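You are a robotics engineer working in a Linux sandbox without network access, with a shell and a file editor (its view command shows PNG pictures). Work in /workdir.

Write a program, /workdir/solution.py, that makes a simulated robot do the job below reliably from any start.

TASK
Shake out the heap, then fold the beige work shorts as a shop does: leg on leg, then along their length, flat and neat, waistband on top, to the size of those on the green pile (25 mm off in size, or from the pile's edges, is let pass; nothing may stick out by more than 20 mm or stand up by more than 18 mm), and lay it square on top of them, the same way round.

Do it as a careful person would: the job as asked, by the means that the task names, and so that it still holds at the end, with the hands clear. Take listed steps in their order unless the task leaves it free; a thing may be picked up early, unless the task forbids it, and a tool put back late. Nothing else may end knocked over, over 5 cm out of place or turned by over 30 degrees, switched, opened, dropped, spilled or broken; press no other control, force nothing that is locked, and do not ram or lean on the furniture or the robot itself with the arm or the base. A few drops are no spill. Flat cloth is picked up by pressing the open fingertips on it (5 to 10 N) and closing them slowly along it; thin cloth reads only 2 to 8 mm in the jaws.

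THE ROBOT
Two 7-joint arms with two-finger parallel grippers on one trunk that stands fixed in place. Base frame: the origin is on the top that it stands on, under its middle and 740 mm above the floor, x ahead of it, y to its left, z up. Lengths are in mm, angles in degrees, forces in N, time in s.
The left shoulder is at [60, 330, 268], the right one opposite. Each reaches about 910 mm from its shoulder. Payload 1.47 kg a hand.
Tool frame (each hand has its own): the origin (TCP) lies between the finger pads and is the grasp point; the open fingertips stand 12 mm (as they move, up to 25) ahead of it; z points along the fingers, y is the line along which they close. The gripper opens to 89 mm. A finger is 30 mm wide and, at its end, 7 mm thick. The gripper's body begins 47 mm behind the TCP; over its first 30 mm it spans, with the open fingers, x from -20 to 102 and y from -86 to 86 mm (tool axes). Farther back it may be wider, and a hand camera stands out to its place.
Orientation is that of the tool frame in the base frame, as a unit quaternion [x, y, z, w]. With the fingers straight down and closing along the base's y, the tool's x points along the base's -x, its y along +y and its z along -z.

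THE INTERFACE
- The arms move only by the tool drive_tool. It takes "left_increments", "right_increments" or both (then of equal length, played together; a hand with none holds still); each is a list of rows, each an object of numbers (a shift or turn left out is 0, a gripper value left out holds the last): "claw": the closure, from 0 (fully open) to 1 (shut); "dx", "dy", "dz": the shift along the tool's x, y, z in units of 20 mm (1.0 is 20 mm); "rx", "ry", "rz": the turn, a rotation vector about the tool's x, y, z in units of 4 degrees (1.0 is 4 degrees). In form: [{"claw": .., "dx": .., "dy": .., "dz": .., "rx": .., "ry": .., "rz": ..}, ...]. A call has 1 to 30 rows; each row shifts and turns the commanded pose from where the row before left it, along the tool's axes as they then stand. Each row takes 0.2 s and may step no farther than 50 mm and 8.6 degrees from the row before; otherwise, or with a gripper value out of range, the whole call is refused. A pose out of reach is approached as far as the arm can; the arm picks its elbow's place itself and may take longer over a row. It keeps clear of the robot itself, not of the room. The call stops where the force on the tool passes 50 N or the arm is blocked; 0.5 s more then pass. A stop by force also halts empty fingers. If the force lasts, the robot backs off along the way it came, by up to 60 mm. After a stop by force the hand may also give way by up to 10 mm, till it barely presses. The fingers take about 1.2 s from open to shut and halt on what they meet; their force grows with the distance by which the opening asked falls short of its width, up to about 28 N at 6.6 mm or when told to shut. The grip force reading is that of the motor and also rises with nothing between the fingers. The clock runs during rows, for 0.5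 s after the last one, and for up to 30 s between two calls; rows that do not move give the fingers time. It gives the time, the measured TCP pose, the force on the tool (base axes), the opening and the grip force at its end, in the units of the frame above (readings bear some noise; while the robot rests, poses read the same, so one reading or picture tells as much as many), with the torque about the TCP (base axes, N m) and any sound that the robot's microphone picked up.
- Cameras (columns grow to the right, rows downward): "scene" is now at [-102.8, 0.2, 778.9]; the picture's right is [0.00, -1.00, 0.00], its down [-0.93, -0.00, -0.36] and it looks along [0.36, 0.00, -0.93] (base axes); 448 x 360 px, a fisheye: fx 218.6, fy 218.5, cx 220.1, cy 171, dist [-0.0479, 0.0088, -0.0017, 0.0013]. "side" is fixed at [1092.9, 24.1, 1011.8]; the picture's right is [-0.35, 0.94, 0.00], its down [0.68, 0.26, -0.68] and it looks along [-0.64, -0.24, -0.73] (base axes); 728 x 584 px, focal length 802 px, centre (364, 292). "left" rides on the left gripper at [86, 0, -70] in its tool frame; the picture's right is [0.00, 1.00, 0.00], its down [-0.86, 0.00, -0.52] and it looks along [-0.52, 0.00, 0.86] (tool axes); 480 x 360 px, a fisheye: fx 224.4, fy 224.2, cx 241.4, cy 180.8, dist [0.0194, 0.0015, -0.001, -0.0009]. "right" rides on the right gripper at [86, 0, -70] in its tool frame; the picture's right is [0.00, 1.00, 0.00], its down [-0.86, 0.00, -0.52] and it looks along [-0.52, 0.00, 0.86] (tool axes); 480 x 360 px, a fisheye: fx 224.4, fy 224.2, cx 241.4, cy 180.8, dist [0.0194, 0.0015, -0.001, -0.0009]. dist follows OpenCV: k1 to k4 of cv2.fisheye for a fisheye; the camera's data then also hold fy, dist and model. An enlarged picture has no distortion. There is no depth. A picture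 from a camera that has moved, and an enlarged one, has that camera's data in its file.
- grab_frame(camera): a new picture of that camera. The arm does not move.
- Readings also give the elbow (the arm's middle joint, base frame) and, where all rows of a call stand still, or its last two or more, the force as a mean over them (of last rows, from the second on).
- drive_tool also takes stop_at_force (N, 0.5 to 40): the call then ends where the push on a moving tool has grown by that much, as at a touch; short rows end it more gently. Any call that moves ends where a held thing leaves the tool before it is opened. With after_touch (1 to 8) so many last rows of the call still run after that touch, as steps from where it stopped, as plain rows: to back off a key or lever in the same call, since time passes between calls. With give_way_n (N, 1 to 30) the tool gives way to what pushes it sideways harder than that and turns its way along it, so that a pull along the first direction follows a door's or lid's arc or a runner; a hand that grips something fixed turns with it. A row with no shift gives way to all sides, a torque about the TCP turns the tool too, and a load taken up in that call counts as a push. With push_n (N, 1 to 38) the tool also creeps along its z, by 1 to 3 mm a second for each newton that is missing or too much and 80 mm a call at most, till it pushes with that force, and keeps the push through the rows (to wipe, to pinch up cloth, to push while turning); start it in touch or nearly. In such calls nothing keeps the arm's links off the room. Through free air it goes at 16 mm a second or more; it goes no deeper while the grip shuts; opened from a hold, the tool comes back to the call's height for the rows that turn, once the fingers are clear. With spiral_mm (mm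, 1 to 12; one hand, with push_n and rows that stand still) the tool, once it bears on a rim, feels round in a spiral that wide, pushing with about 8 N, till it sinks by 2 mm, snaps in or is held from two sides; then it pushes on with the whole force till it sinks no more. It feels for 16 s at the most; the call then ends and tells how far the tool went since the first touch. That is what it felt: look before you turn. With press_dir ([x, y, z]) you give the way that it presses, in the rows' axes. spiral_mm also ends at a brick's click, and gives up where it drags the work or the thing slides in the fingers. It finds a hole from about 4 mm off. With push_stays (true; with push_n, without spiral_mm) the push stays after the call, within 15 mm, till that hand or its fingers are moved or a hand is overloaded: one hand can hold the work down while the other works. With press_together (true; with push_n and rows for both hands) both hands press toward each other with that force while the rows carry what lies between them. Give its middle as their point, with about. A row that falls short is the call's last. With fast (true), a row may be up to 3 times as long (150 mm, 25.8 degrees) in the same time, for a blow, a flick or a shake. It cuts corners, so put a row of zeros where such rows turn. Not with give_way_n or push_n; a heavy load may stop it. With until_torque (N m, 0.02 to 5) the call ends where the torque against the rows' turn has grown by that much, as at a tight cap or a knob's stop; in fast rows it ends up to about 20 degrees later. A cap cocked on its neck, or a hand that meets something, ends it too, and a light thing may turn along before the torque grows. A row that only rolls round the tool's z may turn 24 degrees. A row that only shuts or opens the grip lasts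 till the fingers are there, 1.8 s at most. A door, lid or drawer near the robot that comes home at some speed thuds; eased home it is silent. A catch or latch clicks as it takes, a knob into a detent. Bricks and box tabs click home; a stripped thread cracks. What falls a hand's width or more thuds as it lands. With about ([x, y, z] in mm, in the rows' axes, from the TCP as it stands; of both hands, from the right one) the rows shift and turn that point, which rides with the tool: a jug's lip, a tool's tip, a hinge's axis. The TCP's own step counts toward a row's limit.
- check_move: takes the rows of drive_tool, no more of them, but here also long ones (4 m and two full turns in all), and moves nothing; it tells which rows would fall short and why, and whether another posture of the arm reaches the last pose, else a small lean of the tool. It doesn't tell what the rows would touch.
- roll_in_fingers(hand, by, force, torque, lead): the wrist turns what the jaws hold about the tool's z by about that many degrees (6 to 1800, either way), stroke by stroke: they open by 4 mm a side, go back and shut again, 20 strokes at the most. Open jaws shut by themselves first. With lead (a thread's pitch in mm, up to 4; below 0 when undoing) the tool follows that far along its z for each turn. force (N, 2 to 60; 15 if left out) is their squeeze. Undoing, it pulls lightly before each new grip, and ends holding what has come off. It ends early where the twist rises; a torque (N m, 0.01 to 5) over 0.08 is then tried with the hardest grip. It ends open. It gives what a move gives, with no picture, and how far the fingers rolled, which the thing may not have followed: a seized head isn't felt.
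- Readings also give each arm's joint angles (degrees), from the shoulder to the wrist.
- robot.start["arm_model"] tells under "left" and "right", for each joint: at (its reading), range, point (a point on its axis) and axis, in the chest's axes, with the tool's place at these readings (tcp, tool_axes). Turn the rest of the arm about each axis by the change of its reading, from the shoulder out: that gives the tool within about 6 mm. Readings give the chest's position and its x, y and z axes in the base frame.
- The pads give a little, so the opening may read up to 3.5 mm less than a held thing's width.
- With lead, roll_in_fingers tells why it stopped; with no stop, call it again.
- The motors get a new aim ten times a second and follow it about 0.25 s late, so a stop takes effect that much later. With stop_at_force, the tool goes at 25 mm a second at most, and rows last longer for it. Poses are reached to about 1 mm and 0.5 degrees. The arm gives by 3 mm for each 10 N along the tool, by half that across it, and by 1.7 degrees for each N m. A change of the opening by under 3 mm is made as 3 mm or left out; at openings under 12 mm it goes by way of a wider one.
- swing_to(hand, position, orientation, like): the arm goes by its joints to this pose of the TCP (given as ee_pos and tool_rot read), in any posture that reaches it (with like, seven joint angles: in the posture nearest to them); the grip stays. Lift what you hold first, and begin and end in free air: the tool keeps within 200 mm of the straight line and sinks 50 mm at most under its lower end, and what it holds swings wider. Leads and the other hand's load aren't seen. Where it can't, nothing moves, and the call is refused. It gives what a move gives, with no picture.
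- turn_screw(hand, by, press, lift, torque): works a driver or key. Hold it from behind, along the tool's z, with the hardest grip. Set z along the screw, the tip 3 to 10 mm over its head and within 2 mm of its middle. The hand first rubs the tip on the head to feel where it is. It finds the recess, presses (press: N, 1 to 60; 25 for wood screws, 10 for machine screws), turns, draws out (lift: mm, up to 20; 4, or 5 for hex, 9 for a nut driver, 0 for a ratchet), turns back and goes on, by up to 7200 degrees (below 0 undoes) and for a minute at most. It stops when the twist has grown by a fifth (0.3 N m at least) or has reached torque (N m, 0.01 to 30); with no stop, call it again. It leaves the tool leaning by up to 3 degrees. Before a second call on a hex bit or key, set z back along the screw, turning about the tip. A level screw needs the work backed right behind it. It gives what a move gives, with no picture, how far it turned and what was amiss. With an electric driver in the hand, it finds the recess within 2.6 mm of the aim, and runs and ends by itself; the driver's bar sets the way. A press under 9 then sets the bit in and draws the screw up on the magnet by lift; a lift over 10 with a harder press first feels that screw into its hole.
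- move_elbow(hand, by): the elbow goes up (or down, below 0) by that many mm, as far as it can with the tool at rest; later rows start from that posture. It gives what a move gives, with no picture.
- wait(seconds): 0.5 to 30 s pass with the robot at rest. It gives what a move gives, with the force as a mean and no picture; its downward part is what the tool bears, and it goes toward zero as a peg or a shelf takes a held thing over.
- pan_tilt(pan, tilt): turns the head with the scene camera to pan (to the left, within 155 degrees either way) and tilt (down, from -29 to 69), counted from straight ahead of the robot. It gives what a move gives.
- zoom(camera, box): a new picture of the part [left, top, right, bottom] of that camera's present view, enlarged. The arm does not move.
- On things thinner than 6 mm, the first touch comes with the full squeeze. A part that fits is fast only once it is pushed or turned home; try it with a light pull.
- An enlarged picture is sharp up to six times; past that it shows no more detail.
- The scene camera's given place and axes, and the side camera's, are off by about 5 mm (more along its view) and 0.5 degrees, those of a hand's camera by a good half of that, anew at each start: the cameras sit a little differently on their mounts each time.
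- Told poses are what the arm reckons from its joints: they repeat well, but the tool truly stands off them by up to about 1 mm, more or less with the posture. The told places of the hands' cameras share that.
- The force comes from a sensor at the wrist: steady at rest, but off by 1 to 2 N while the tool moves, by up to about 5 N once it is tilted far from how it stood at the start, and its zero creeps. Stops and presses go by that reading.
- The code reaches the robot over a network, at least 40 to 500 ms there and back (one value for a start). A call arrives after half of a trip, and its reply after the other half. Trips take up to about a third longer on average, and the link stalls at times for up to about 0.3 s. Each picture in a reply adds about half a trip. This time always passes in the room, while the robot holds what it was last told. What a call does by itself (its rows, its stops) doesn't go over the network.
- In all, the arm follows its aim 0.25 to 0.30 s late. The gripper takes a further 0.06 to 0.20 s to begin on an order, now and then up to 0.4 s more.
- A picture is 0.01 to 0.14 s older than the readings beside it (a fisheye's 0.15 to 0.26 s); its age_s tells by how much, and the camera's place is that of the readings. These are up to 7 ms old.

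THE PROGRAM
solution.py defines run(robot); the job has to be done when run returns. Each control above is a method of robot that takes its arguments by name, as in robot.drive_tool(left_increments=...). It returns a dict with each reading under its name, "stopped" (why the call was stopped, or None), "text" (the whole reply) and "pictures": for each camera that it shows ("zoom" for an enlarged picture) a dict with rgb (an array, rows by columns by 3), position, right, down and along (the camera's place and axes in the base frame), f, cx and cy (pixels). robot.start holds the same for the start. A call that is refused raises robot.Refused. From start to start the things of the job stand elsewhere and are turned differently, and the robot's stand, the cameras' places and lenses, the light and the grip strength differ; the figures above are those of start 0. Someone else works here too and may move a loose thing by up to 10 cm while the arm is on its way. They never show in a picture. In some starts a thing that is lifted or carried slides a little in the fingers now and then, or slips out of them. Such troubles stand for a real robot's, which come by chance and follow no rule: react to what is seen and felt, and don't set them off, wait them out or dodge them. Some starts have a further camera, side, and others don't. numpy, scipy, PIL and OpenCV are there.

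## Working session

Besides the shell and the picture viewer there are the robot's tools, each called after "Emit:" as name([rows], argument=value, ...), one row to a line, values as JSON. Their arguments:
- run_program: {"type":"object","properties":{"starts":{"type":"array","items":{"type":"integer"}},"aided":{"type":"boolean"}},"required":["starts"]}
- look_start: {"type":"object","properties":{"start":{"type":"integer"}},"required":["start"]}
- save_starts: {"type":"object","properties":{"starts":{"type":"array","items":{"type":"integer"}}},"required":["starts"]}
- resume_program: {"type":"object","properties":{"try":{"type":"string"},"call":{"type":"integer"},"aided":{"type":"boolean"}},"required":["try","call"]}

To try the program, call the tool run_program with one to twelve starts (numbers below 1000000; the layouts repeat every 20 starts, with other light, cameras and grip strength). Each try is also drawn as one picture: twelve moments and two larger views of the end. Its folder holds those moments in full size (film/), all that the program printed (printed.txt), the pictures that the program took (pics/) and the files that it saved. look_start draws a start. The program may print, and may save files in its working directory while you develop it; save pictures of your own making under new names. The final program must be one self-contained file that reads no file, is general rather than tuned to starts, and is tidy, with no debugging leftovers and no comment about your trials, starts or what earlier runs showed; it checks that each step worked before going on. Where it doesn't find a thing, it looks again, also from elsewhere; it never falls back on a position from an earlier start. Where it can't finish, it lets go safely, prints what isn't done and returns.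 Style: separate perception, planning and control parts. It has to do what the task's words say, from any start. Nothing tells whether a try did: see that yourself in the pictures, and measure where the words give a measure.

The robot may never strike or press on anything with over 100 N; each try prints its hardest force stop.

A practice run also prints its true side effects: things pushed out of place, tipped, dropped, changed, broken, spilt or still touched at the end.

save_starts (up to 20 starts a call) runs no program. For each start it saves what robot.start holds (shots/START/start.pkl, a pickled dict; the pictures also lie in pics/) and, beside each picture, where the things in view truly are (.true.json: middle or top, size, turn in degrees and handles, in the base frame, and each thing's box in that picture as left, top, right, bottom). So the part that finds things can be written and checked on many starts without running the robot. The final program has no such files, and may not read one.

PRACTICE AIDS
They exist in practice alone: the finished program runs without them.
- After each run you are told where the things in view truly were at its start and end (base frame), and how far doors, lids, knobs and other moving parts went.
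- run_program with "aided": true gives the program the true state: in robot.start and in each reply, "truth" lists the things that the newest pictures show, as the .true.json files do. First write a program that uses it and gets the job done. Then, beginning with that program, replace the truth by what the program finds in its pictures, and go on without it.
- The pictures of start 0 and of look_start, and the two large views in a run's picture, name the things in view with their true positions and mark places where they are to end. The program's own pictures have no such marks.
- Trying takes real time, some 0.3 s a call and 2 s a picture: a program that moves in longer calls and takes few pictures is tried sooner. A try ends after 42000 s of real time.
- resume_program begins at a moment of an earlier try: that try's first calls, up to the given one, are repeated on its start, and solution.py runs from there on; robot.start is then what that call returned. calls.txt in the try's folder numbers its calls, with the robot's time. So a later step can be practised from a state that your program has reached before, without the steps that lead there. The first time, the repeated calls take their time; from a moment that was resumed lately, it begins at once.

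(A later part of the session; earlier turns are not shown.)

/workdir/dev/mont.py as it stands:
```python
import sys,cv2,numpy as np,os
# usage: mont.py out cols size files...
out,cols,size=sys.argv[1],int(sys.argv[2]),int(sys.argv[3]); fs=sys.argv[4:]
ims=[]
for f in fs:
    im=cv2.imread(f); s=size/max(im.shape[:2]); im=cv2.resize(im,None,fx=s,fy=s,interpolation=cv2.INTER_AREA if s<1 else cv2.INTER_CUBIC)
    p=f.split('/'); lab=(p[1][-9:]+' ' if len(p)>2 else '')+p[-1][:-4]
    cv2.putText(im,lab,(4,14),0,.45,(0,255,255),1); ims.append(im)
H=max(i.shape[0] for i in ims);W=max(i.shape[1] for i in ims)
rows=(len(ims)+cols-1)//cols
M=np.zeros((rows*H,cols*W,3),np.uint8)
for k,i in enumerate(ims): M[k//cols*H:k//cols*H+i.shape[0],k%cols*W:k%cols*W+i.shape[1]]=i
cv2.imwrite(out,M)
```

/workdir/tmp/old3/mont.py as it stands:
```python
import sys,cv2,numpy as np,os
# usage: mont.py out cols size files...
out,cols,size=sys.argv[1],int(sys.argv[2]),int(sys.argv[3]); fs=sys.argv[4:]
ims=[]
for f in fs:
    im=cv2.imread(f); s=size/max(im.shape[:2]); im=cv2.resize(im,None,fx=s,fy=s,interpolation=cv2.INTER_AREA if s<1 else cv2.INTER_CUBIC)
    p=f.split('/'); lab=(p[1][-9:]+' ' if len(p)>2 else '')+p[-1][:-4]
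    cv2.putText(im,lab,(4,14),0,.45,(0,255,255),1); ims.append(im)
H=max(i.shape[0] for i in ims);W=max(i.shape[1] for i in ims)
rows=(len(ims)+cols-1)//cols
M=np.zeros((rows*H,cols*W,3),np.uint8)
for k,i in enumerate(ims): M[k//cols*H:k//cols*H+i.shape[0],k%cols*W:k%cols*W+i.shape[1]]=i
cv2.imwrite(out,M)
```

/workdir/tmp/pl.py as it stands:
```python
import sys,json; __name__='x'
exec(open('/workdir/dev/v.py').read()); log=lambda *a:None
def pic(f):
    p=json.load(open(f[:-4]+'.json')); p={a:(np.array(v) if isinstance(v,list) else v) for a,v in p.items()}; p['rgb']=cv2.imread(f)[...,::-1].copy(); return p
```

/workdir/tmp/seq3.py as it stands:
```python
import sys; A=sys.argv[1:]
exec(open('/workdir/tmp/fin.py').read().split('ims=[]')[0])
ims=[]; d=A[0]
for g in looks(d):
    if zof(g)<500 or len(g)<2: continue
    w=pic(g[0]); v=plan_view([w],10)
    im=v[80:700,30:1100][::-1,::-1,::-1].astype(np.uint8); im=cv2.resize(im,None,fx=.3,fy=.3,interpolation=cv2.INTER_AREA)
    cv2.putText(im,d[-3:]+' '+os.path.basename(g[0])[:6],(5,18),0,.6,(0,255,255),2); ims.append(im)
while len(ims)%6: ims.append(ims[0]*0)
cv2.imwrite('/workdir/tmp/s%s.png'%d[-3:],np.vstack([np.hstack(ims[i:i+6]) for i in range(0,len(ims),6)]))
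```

```bash
cd /workdir; (python3 tmp/feat.py runs/068_* | head -12 > tmp/feat.txt; python3 tmp/seq3.py runs/068_start276) & python3 tmp/fin.py runs/068_*; wait; cat tmp/feat.txt; grep -v -E "^[0-9]+ [0-9.]+ s [a-z_]+$" runs/068_start276/calls.txt
```

```text
260 err [-9.  3.  3. 10.] size [286. 310.] pile [274. 303.]
261 err [ 15.   7.  18. -15.] size [276. 280.] pile [273. 302.]
264 err [ 0. -1. 12. -2.] size [291. 306.] pile [279. 307.]
268 err [-9.  4.  3. 13.] size [290. 315.] pile [278. 307.]
269 err [-1.  6.  9. -3.] size [286. 294.] pile [275. 304.]
272 err [-10.  -4.  -2. -14.] size [288. 300.] pile [280. 310.]
274 err [-8.  5.  9. 12.] size [295. 313.] pile [278. 306.]
276 err [-4.  5. -4.  6.] size [274. 303.] pile [274. 302.]
277 err [ -6.  -2.  12. -16.] size [293. 290.] pile [275. 303.]
278 err [-4. -3. 21. -5.] size [302. 303.] pile [278. 306.]
068 260 waist [226. 235. 235.] hem [229. 234.] dx  -89 ang  1.9 near [  3.   0. -11.] notch [-6.  3.] far [1. 5. 1.] out 23 hull 15
068 261 waist [231. 235. 242.] hem [160.  nan] dx -148 ang -5.7 near [29. 25. 15.] notch [-20. -22.] far [17. 13.  9.] out 23 hull 19
068 264 waist [227. 235. 236.] hem [226. 234.] dx  -66 ang  6.1 near [15.  6. -2.] notch [-11.  -8.] far [ 7. 12. 10.] out 15 hull 13
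068 268 waist [225. 230. 242.] hem [236. 204.] dx  -68 ang  2.9 near [  7.   0. -11.] notch [-19. -13.] far [2. 5. 6.] out 22 hull 18
068 269 waist [219. 227. 232.] hem [161. 151.] dx -171 ang -3.1 near [ 7.  5. -6.] notch [-23. -20.] far [ 9.  6. -0.] out 23 hull 11
068 272 waist [226. 233. 241.] hem [155. 137.] dx -142 ang  0.1 near [  0.  -0. -14.] notch [-16. -11.] far [-3. -1.  0.] out 16 hull 14
068 274 waist [224. 230. 240.] hem [208. 208.] dx -120 ang  0.4 near [ 13.   2. -12.] notch [-4.  3.] far [6. 9. 6.] out 16 hull 15
068 276 waist [239. 234. 233.] hem [220. 233.] dx  -80 ang -2.2 near [-2. -4. -4.] notch [-24. -21.] far [-10.  -4.  -2.] out 24 hull 13
068 277 waist [225. 227. 237.] hem [150. 144.] dx -177 ang  3.4 near [  3.   2. -11.] notch [-4. -2.] far [12.  7.  4.] out 12 hull 12
068 278 waist [221. 232. 240.] hem [145. 140.] dx -160 ang  6.1 near [22.  6. -9.] notch [-13.  -4.] far [20. 10.  3.] out 21 hull 21
mean [ 226.  232.  238. -122.    1.   10.    4.   -6.  -14.  -10.    6.    6.
    4.   20.   15.]
```

View /workdir/tmp/m.png

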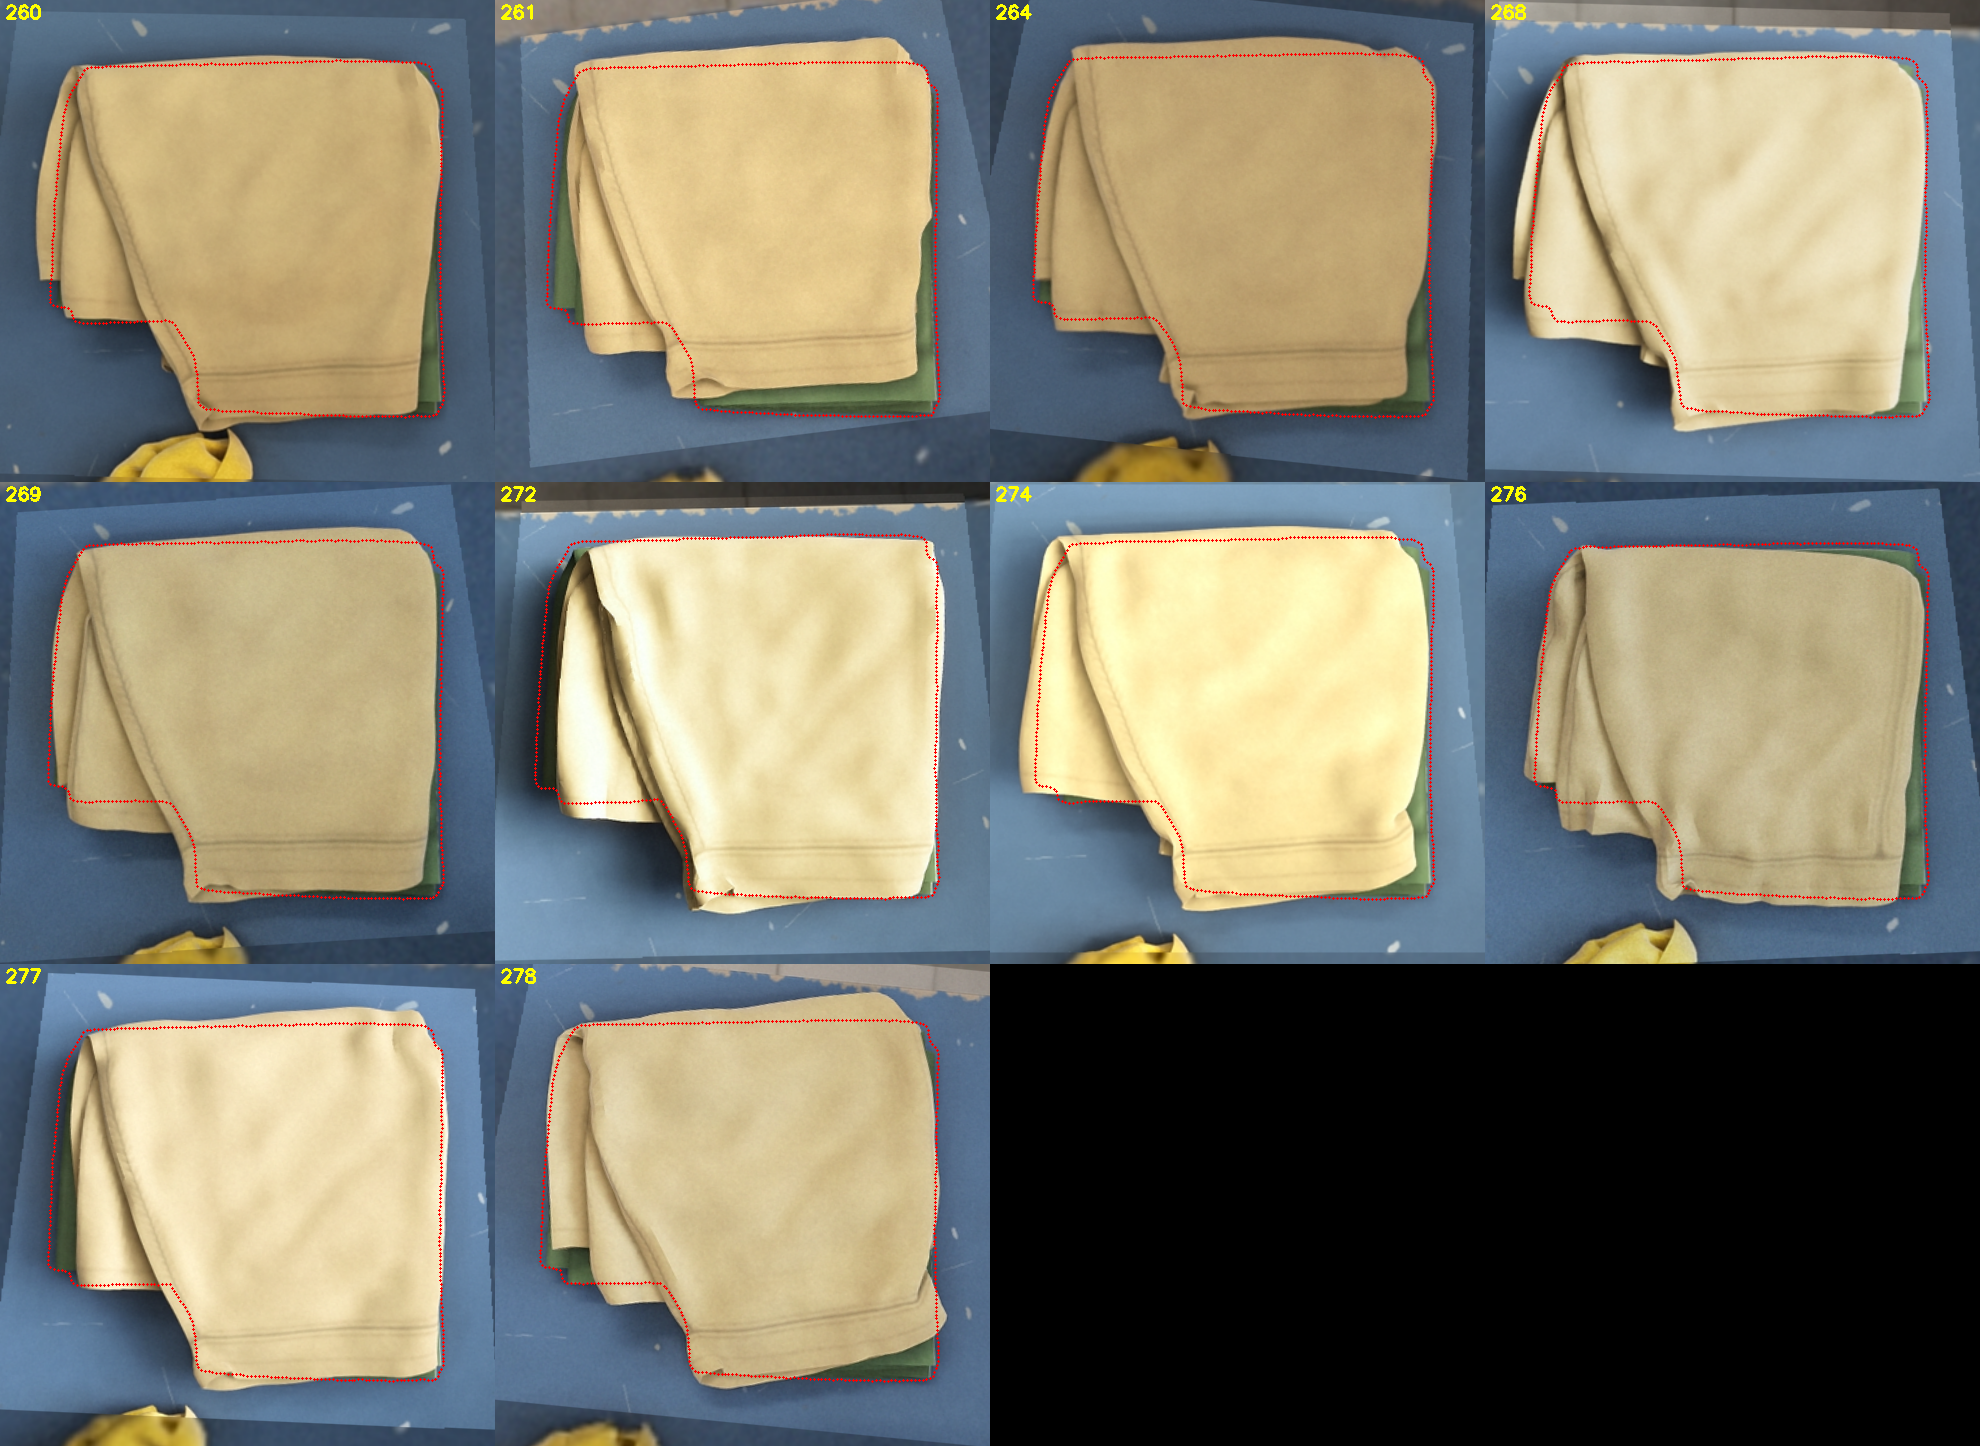

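View /workdir/tmp/s276.png

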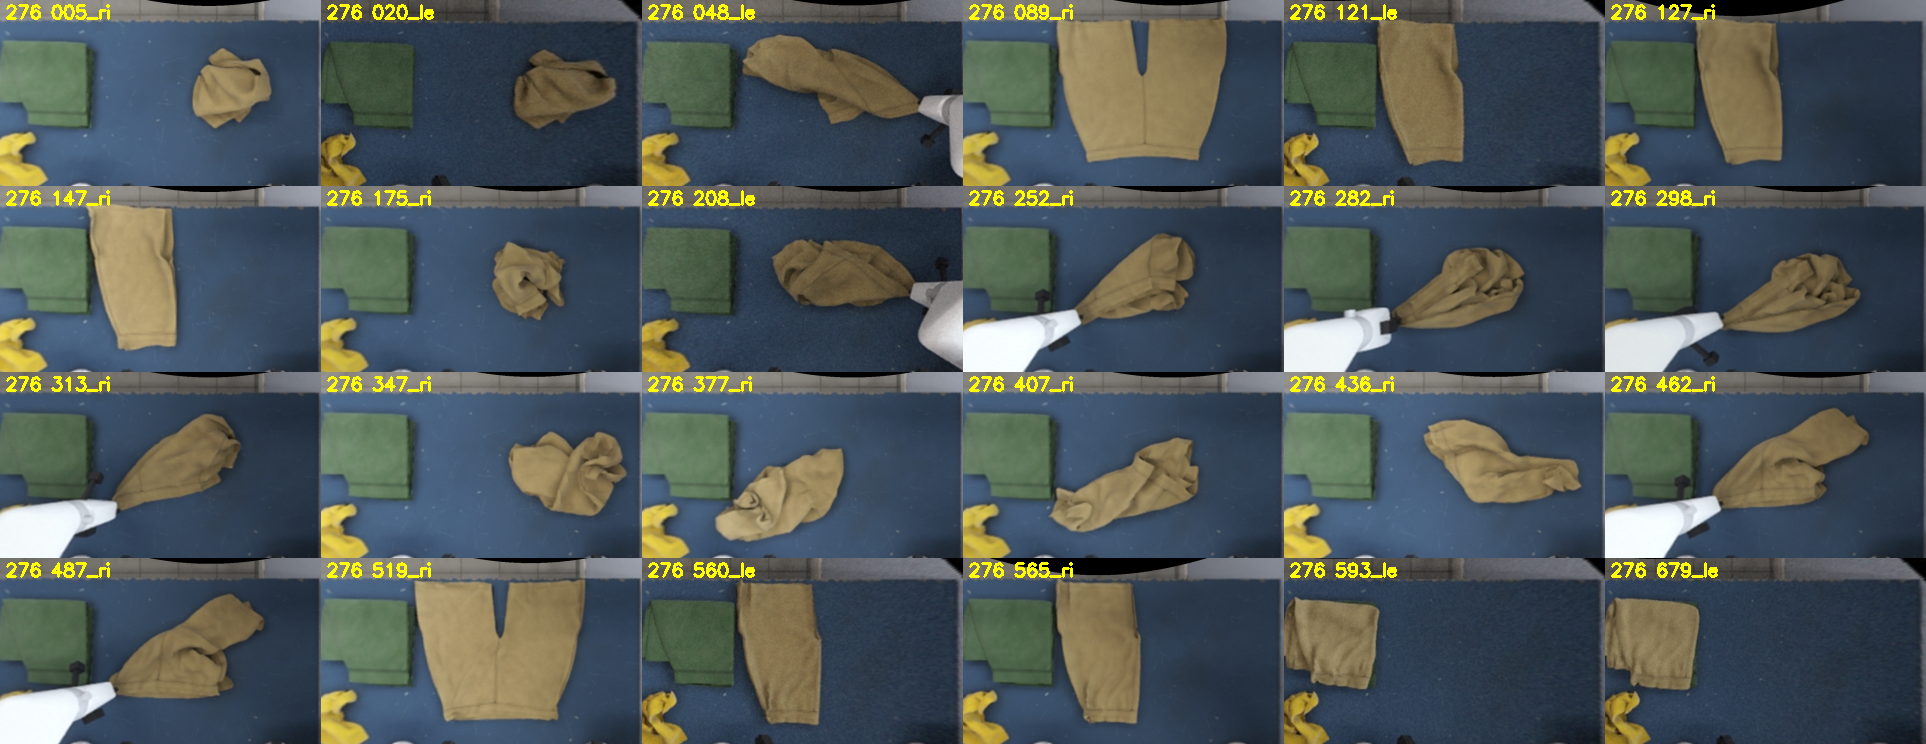

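```bash
cd /workdir; F=$(ls runs/068_start276/pics/*.png | awk -F/ '{split($NF,a,"_"); n=a[1]+0; if (n>=131 && n<=146) print}'); python3 dev/mont.py tmp/m3.png 4 450 $F; sed -n 98,122p runs/068_start276/calls.txt | tr '\n' ';'; echo; cmp solution.py runs/068_start276/solution.py && echo same-as-tested; grep -n -E "open\(|pickle|truth|log\(|imwrite|debug|/workdir" solution.py; grep -n -E "^(import|from) |print\(" solution.py; sed -n 1,14p solution.py
```

```text
98 189.3 s swing_to;99 192.7 s swing_to;100 194.3 s drive_tool;101 194.5 s grab_frame;102 196.2 s zoom;103 196.6 s zoom;104 202.6 s swing_to;105 204.5 s swing_to;106 205.9 s drive_tool;107 206.2 s grab_frame;108 206.5 s zoom;109 208.3 s grab_frame;110 208.6 s zoom;111 212.0 s drive_tool;112 214.0 s drive_tool;113 215.3 s drive_tool;114 217.7 s drive_tool;115 219.0 s drive_tool;116 221.0 s swing_to;117 223.6 s swing_to;118 225.5 s drive_tool;119 225.7 s grab_frame;120 227.2 s zoom;121 227.6 s zoom;122 229.3 s zoom;
same-as-tested
301:    tint = np.log((smooth[..., [0, 2]] + 4) / (smooth[..., 1:2] + 4))
389:        light = np.log(picture['rgb'].mean(-1, dtype=np.float32) + 8)
592:    light = np.log(cv2.remap(picture['rgb'], uv[..., 0], uv[..., 1], cv2.INTER_LINEAR).mean(-1, dtype=np.float32) + 8)
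8:from collections import namedtuple
9:from contextlib import suppress
10:from functools import partial
12:import cv2
13:import numpy as np
14:from scipy import ndimage as ndi
15:from scipy.spatial.distance import cdist
16:from scipy.spatial.transform import Rotation as Rot
1454:        print(f'{verdict}: the folded shorts stand up by {rise:.0f} mm, are {packet.fit}.')
1501:        print(f'Not done: the shorts do not lie neatly folded on the pile; {failure}.')
"""Shakes out the beige shorts, folds them leg on leg and across, and lays them on the green pile.

One hand takes an end of the waistband, shakes the shorts and trails them over the table till the other end shows.
Both hands then stretch the waistband, shake again and draw the shorts flat. The right half is turned onto the left one,
and the second fold forms as the halved shorts are laid on the pile, where they are patted flat and measured.
Lengths are in mm and angles in degrees, in the robot's base frame.
"""
from collections import namedtuple
from contextlib import suppress
from functools import partial

import cv2
import numpy as np
from scipy import ndimage as ndi
```

View /workdir/tmp/m3.png

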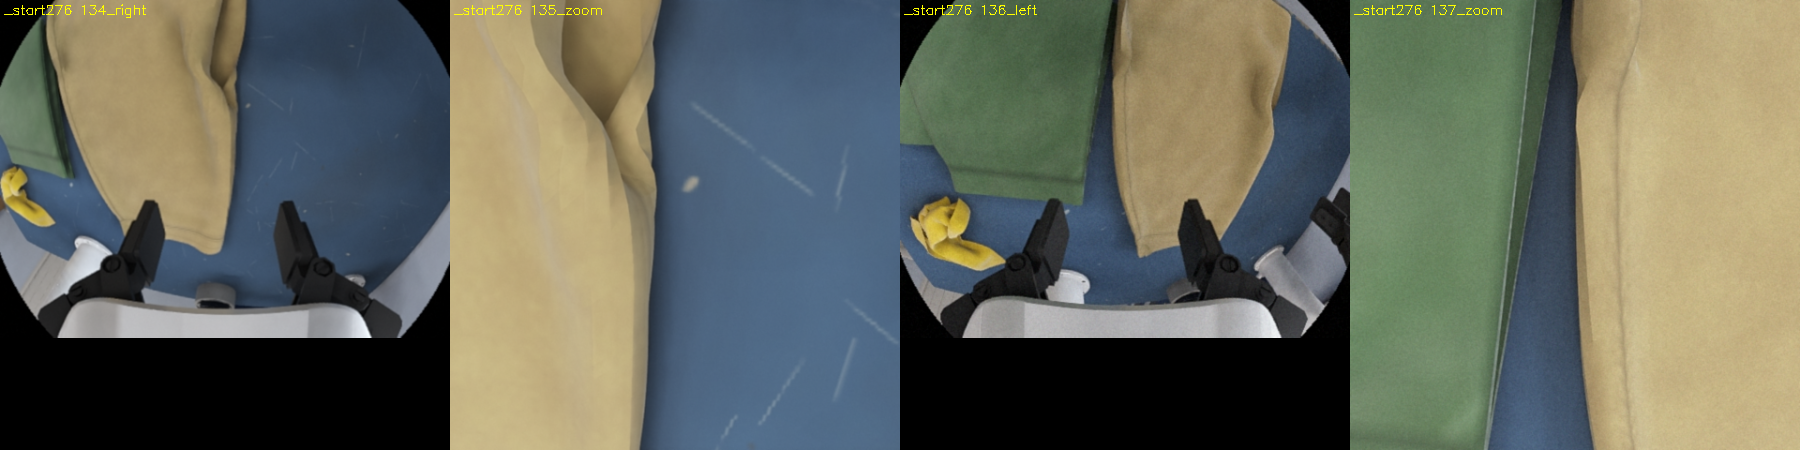

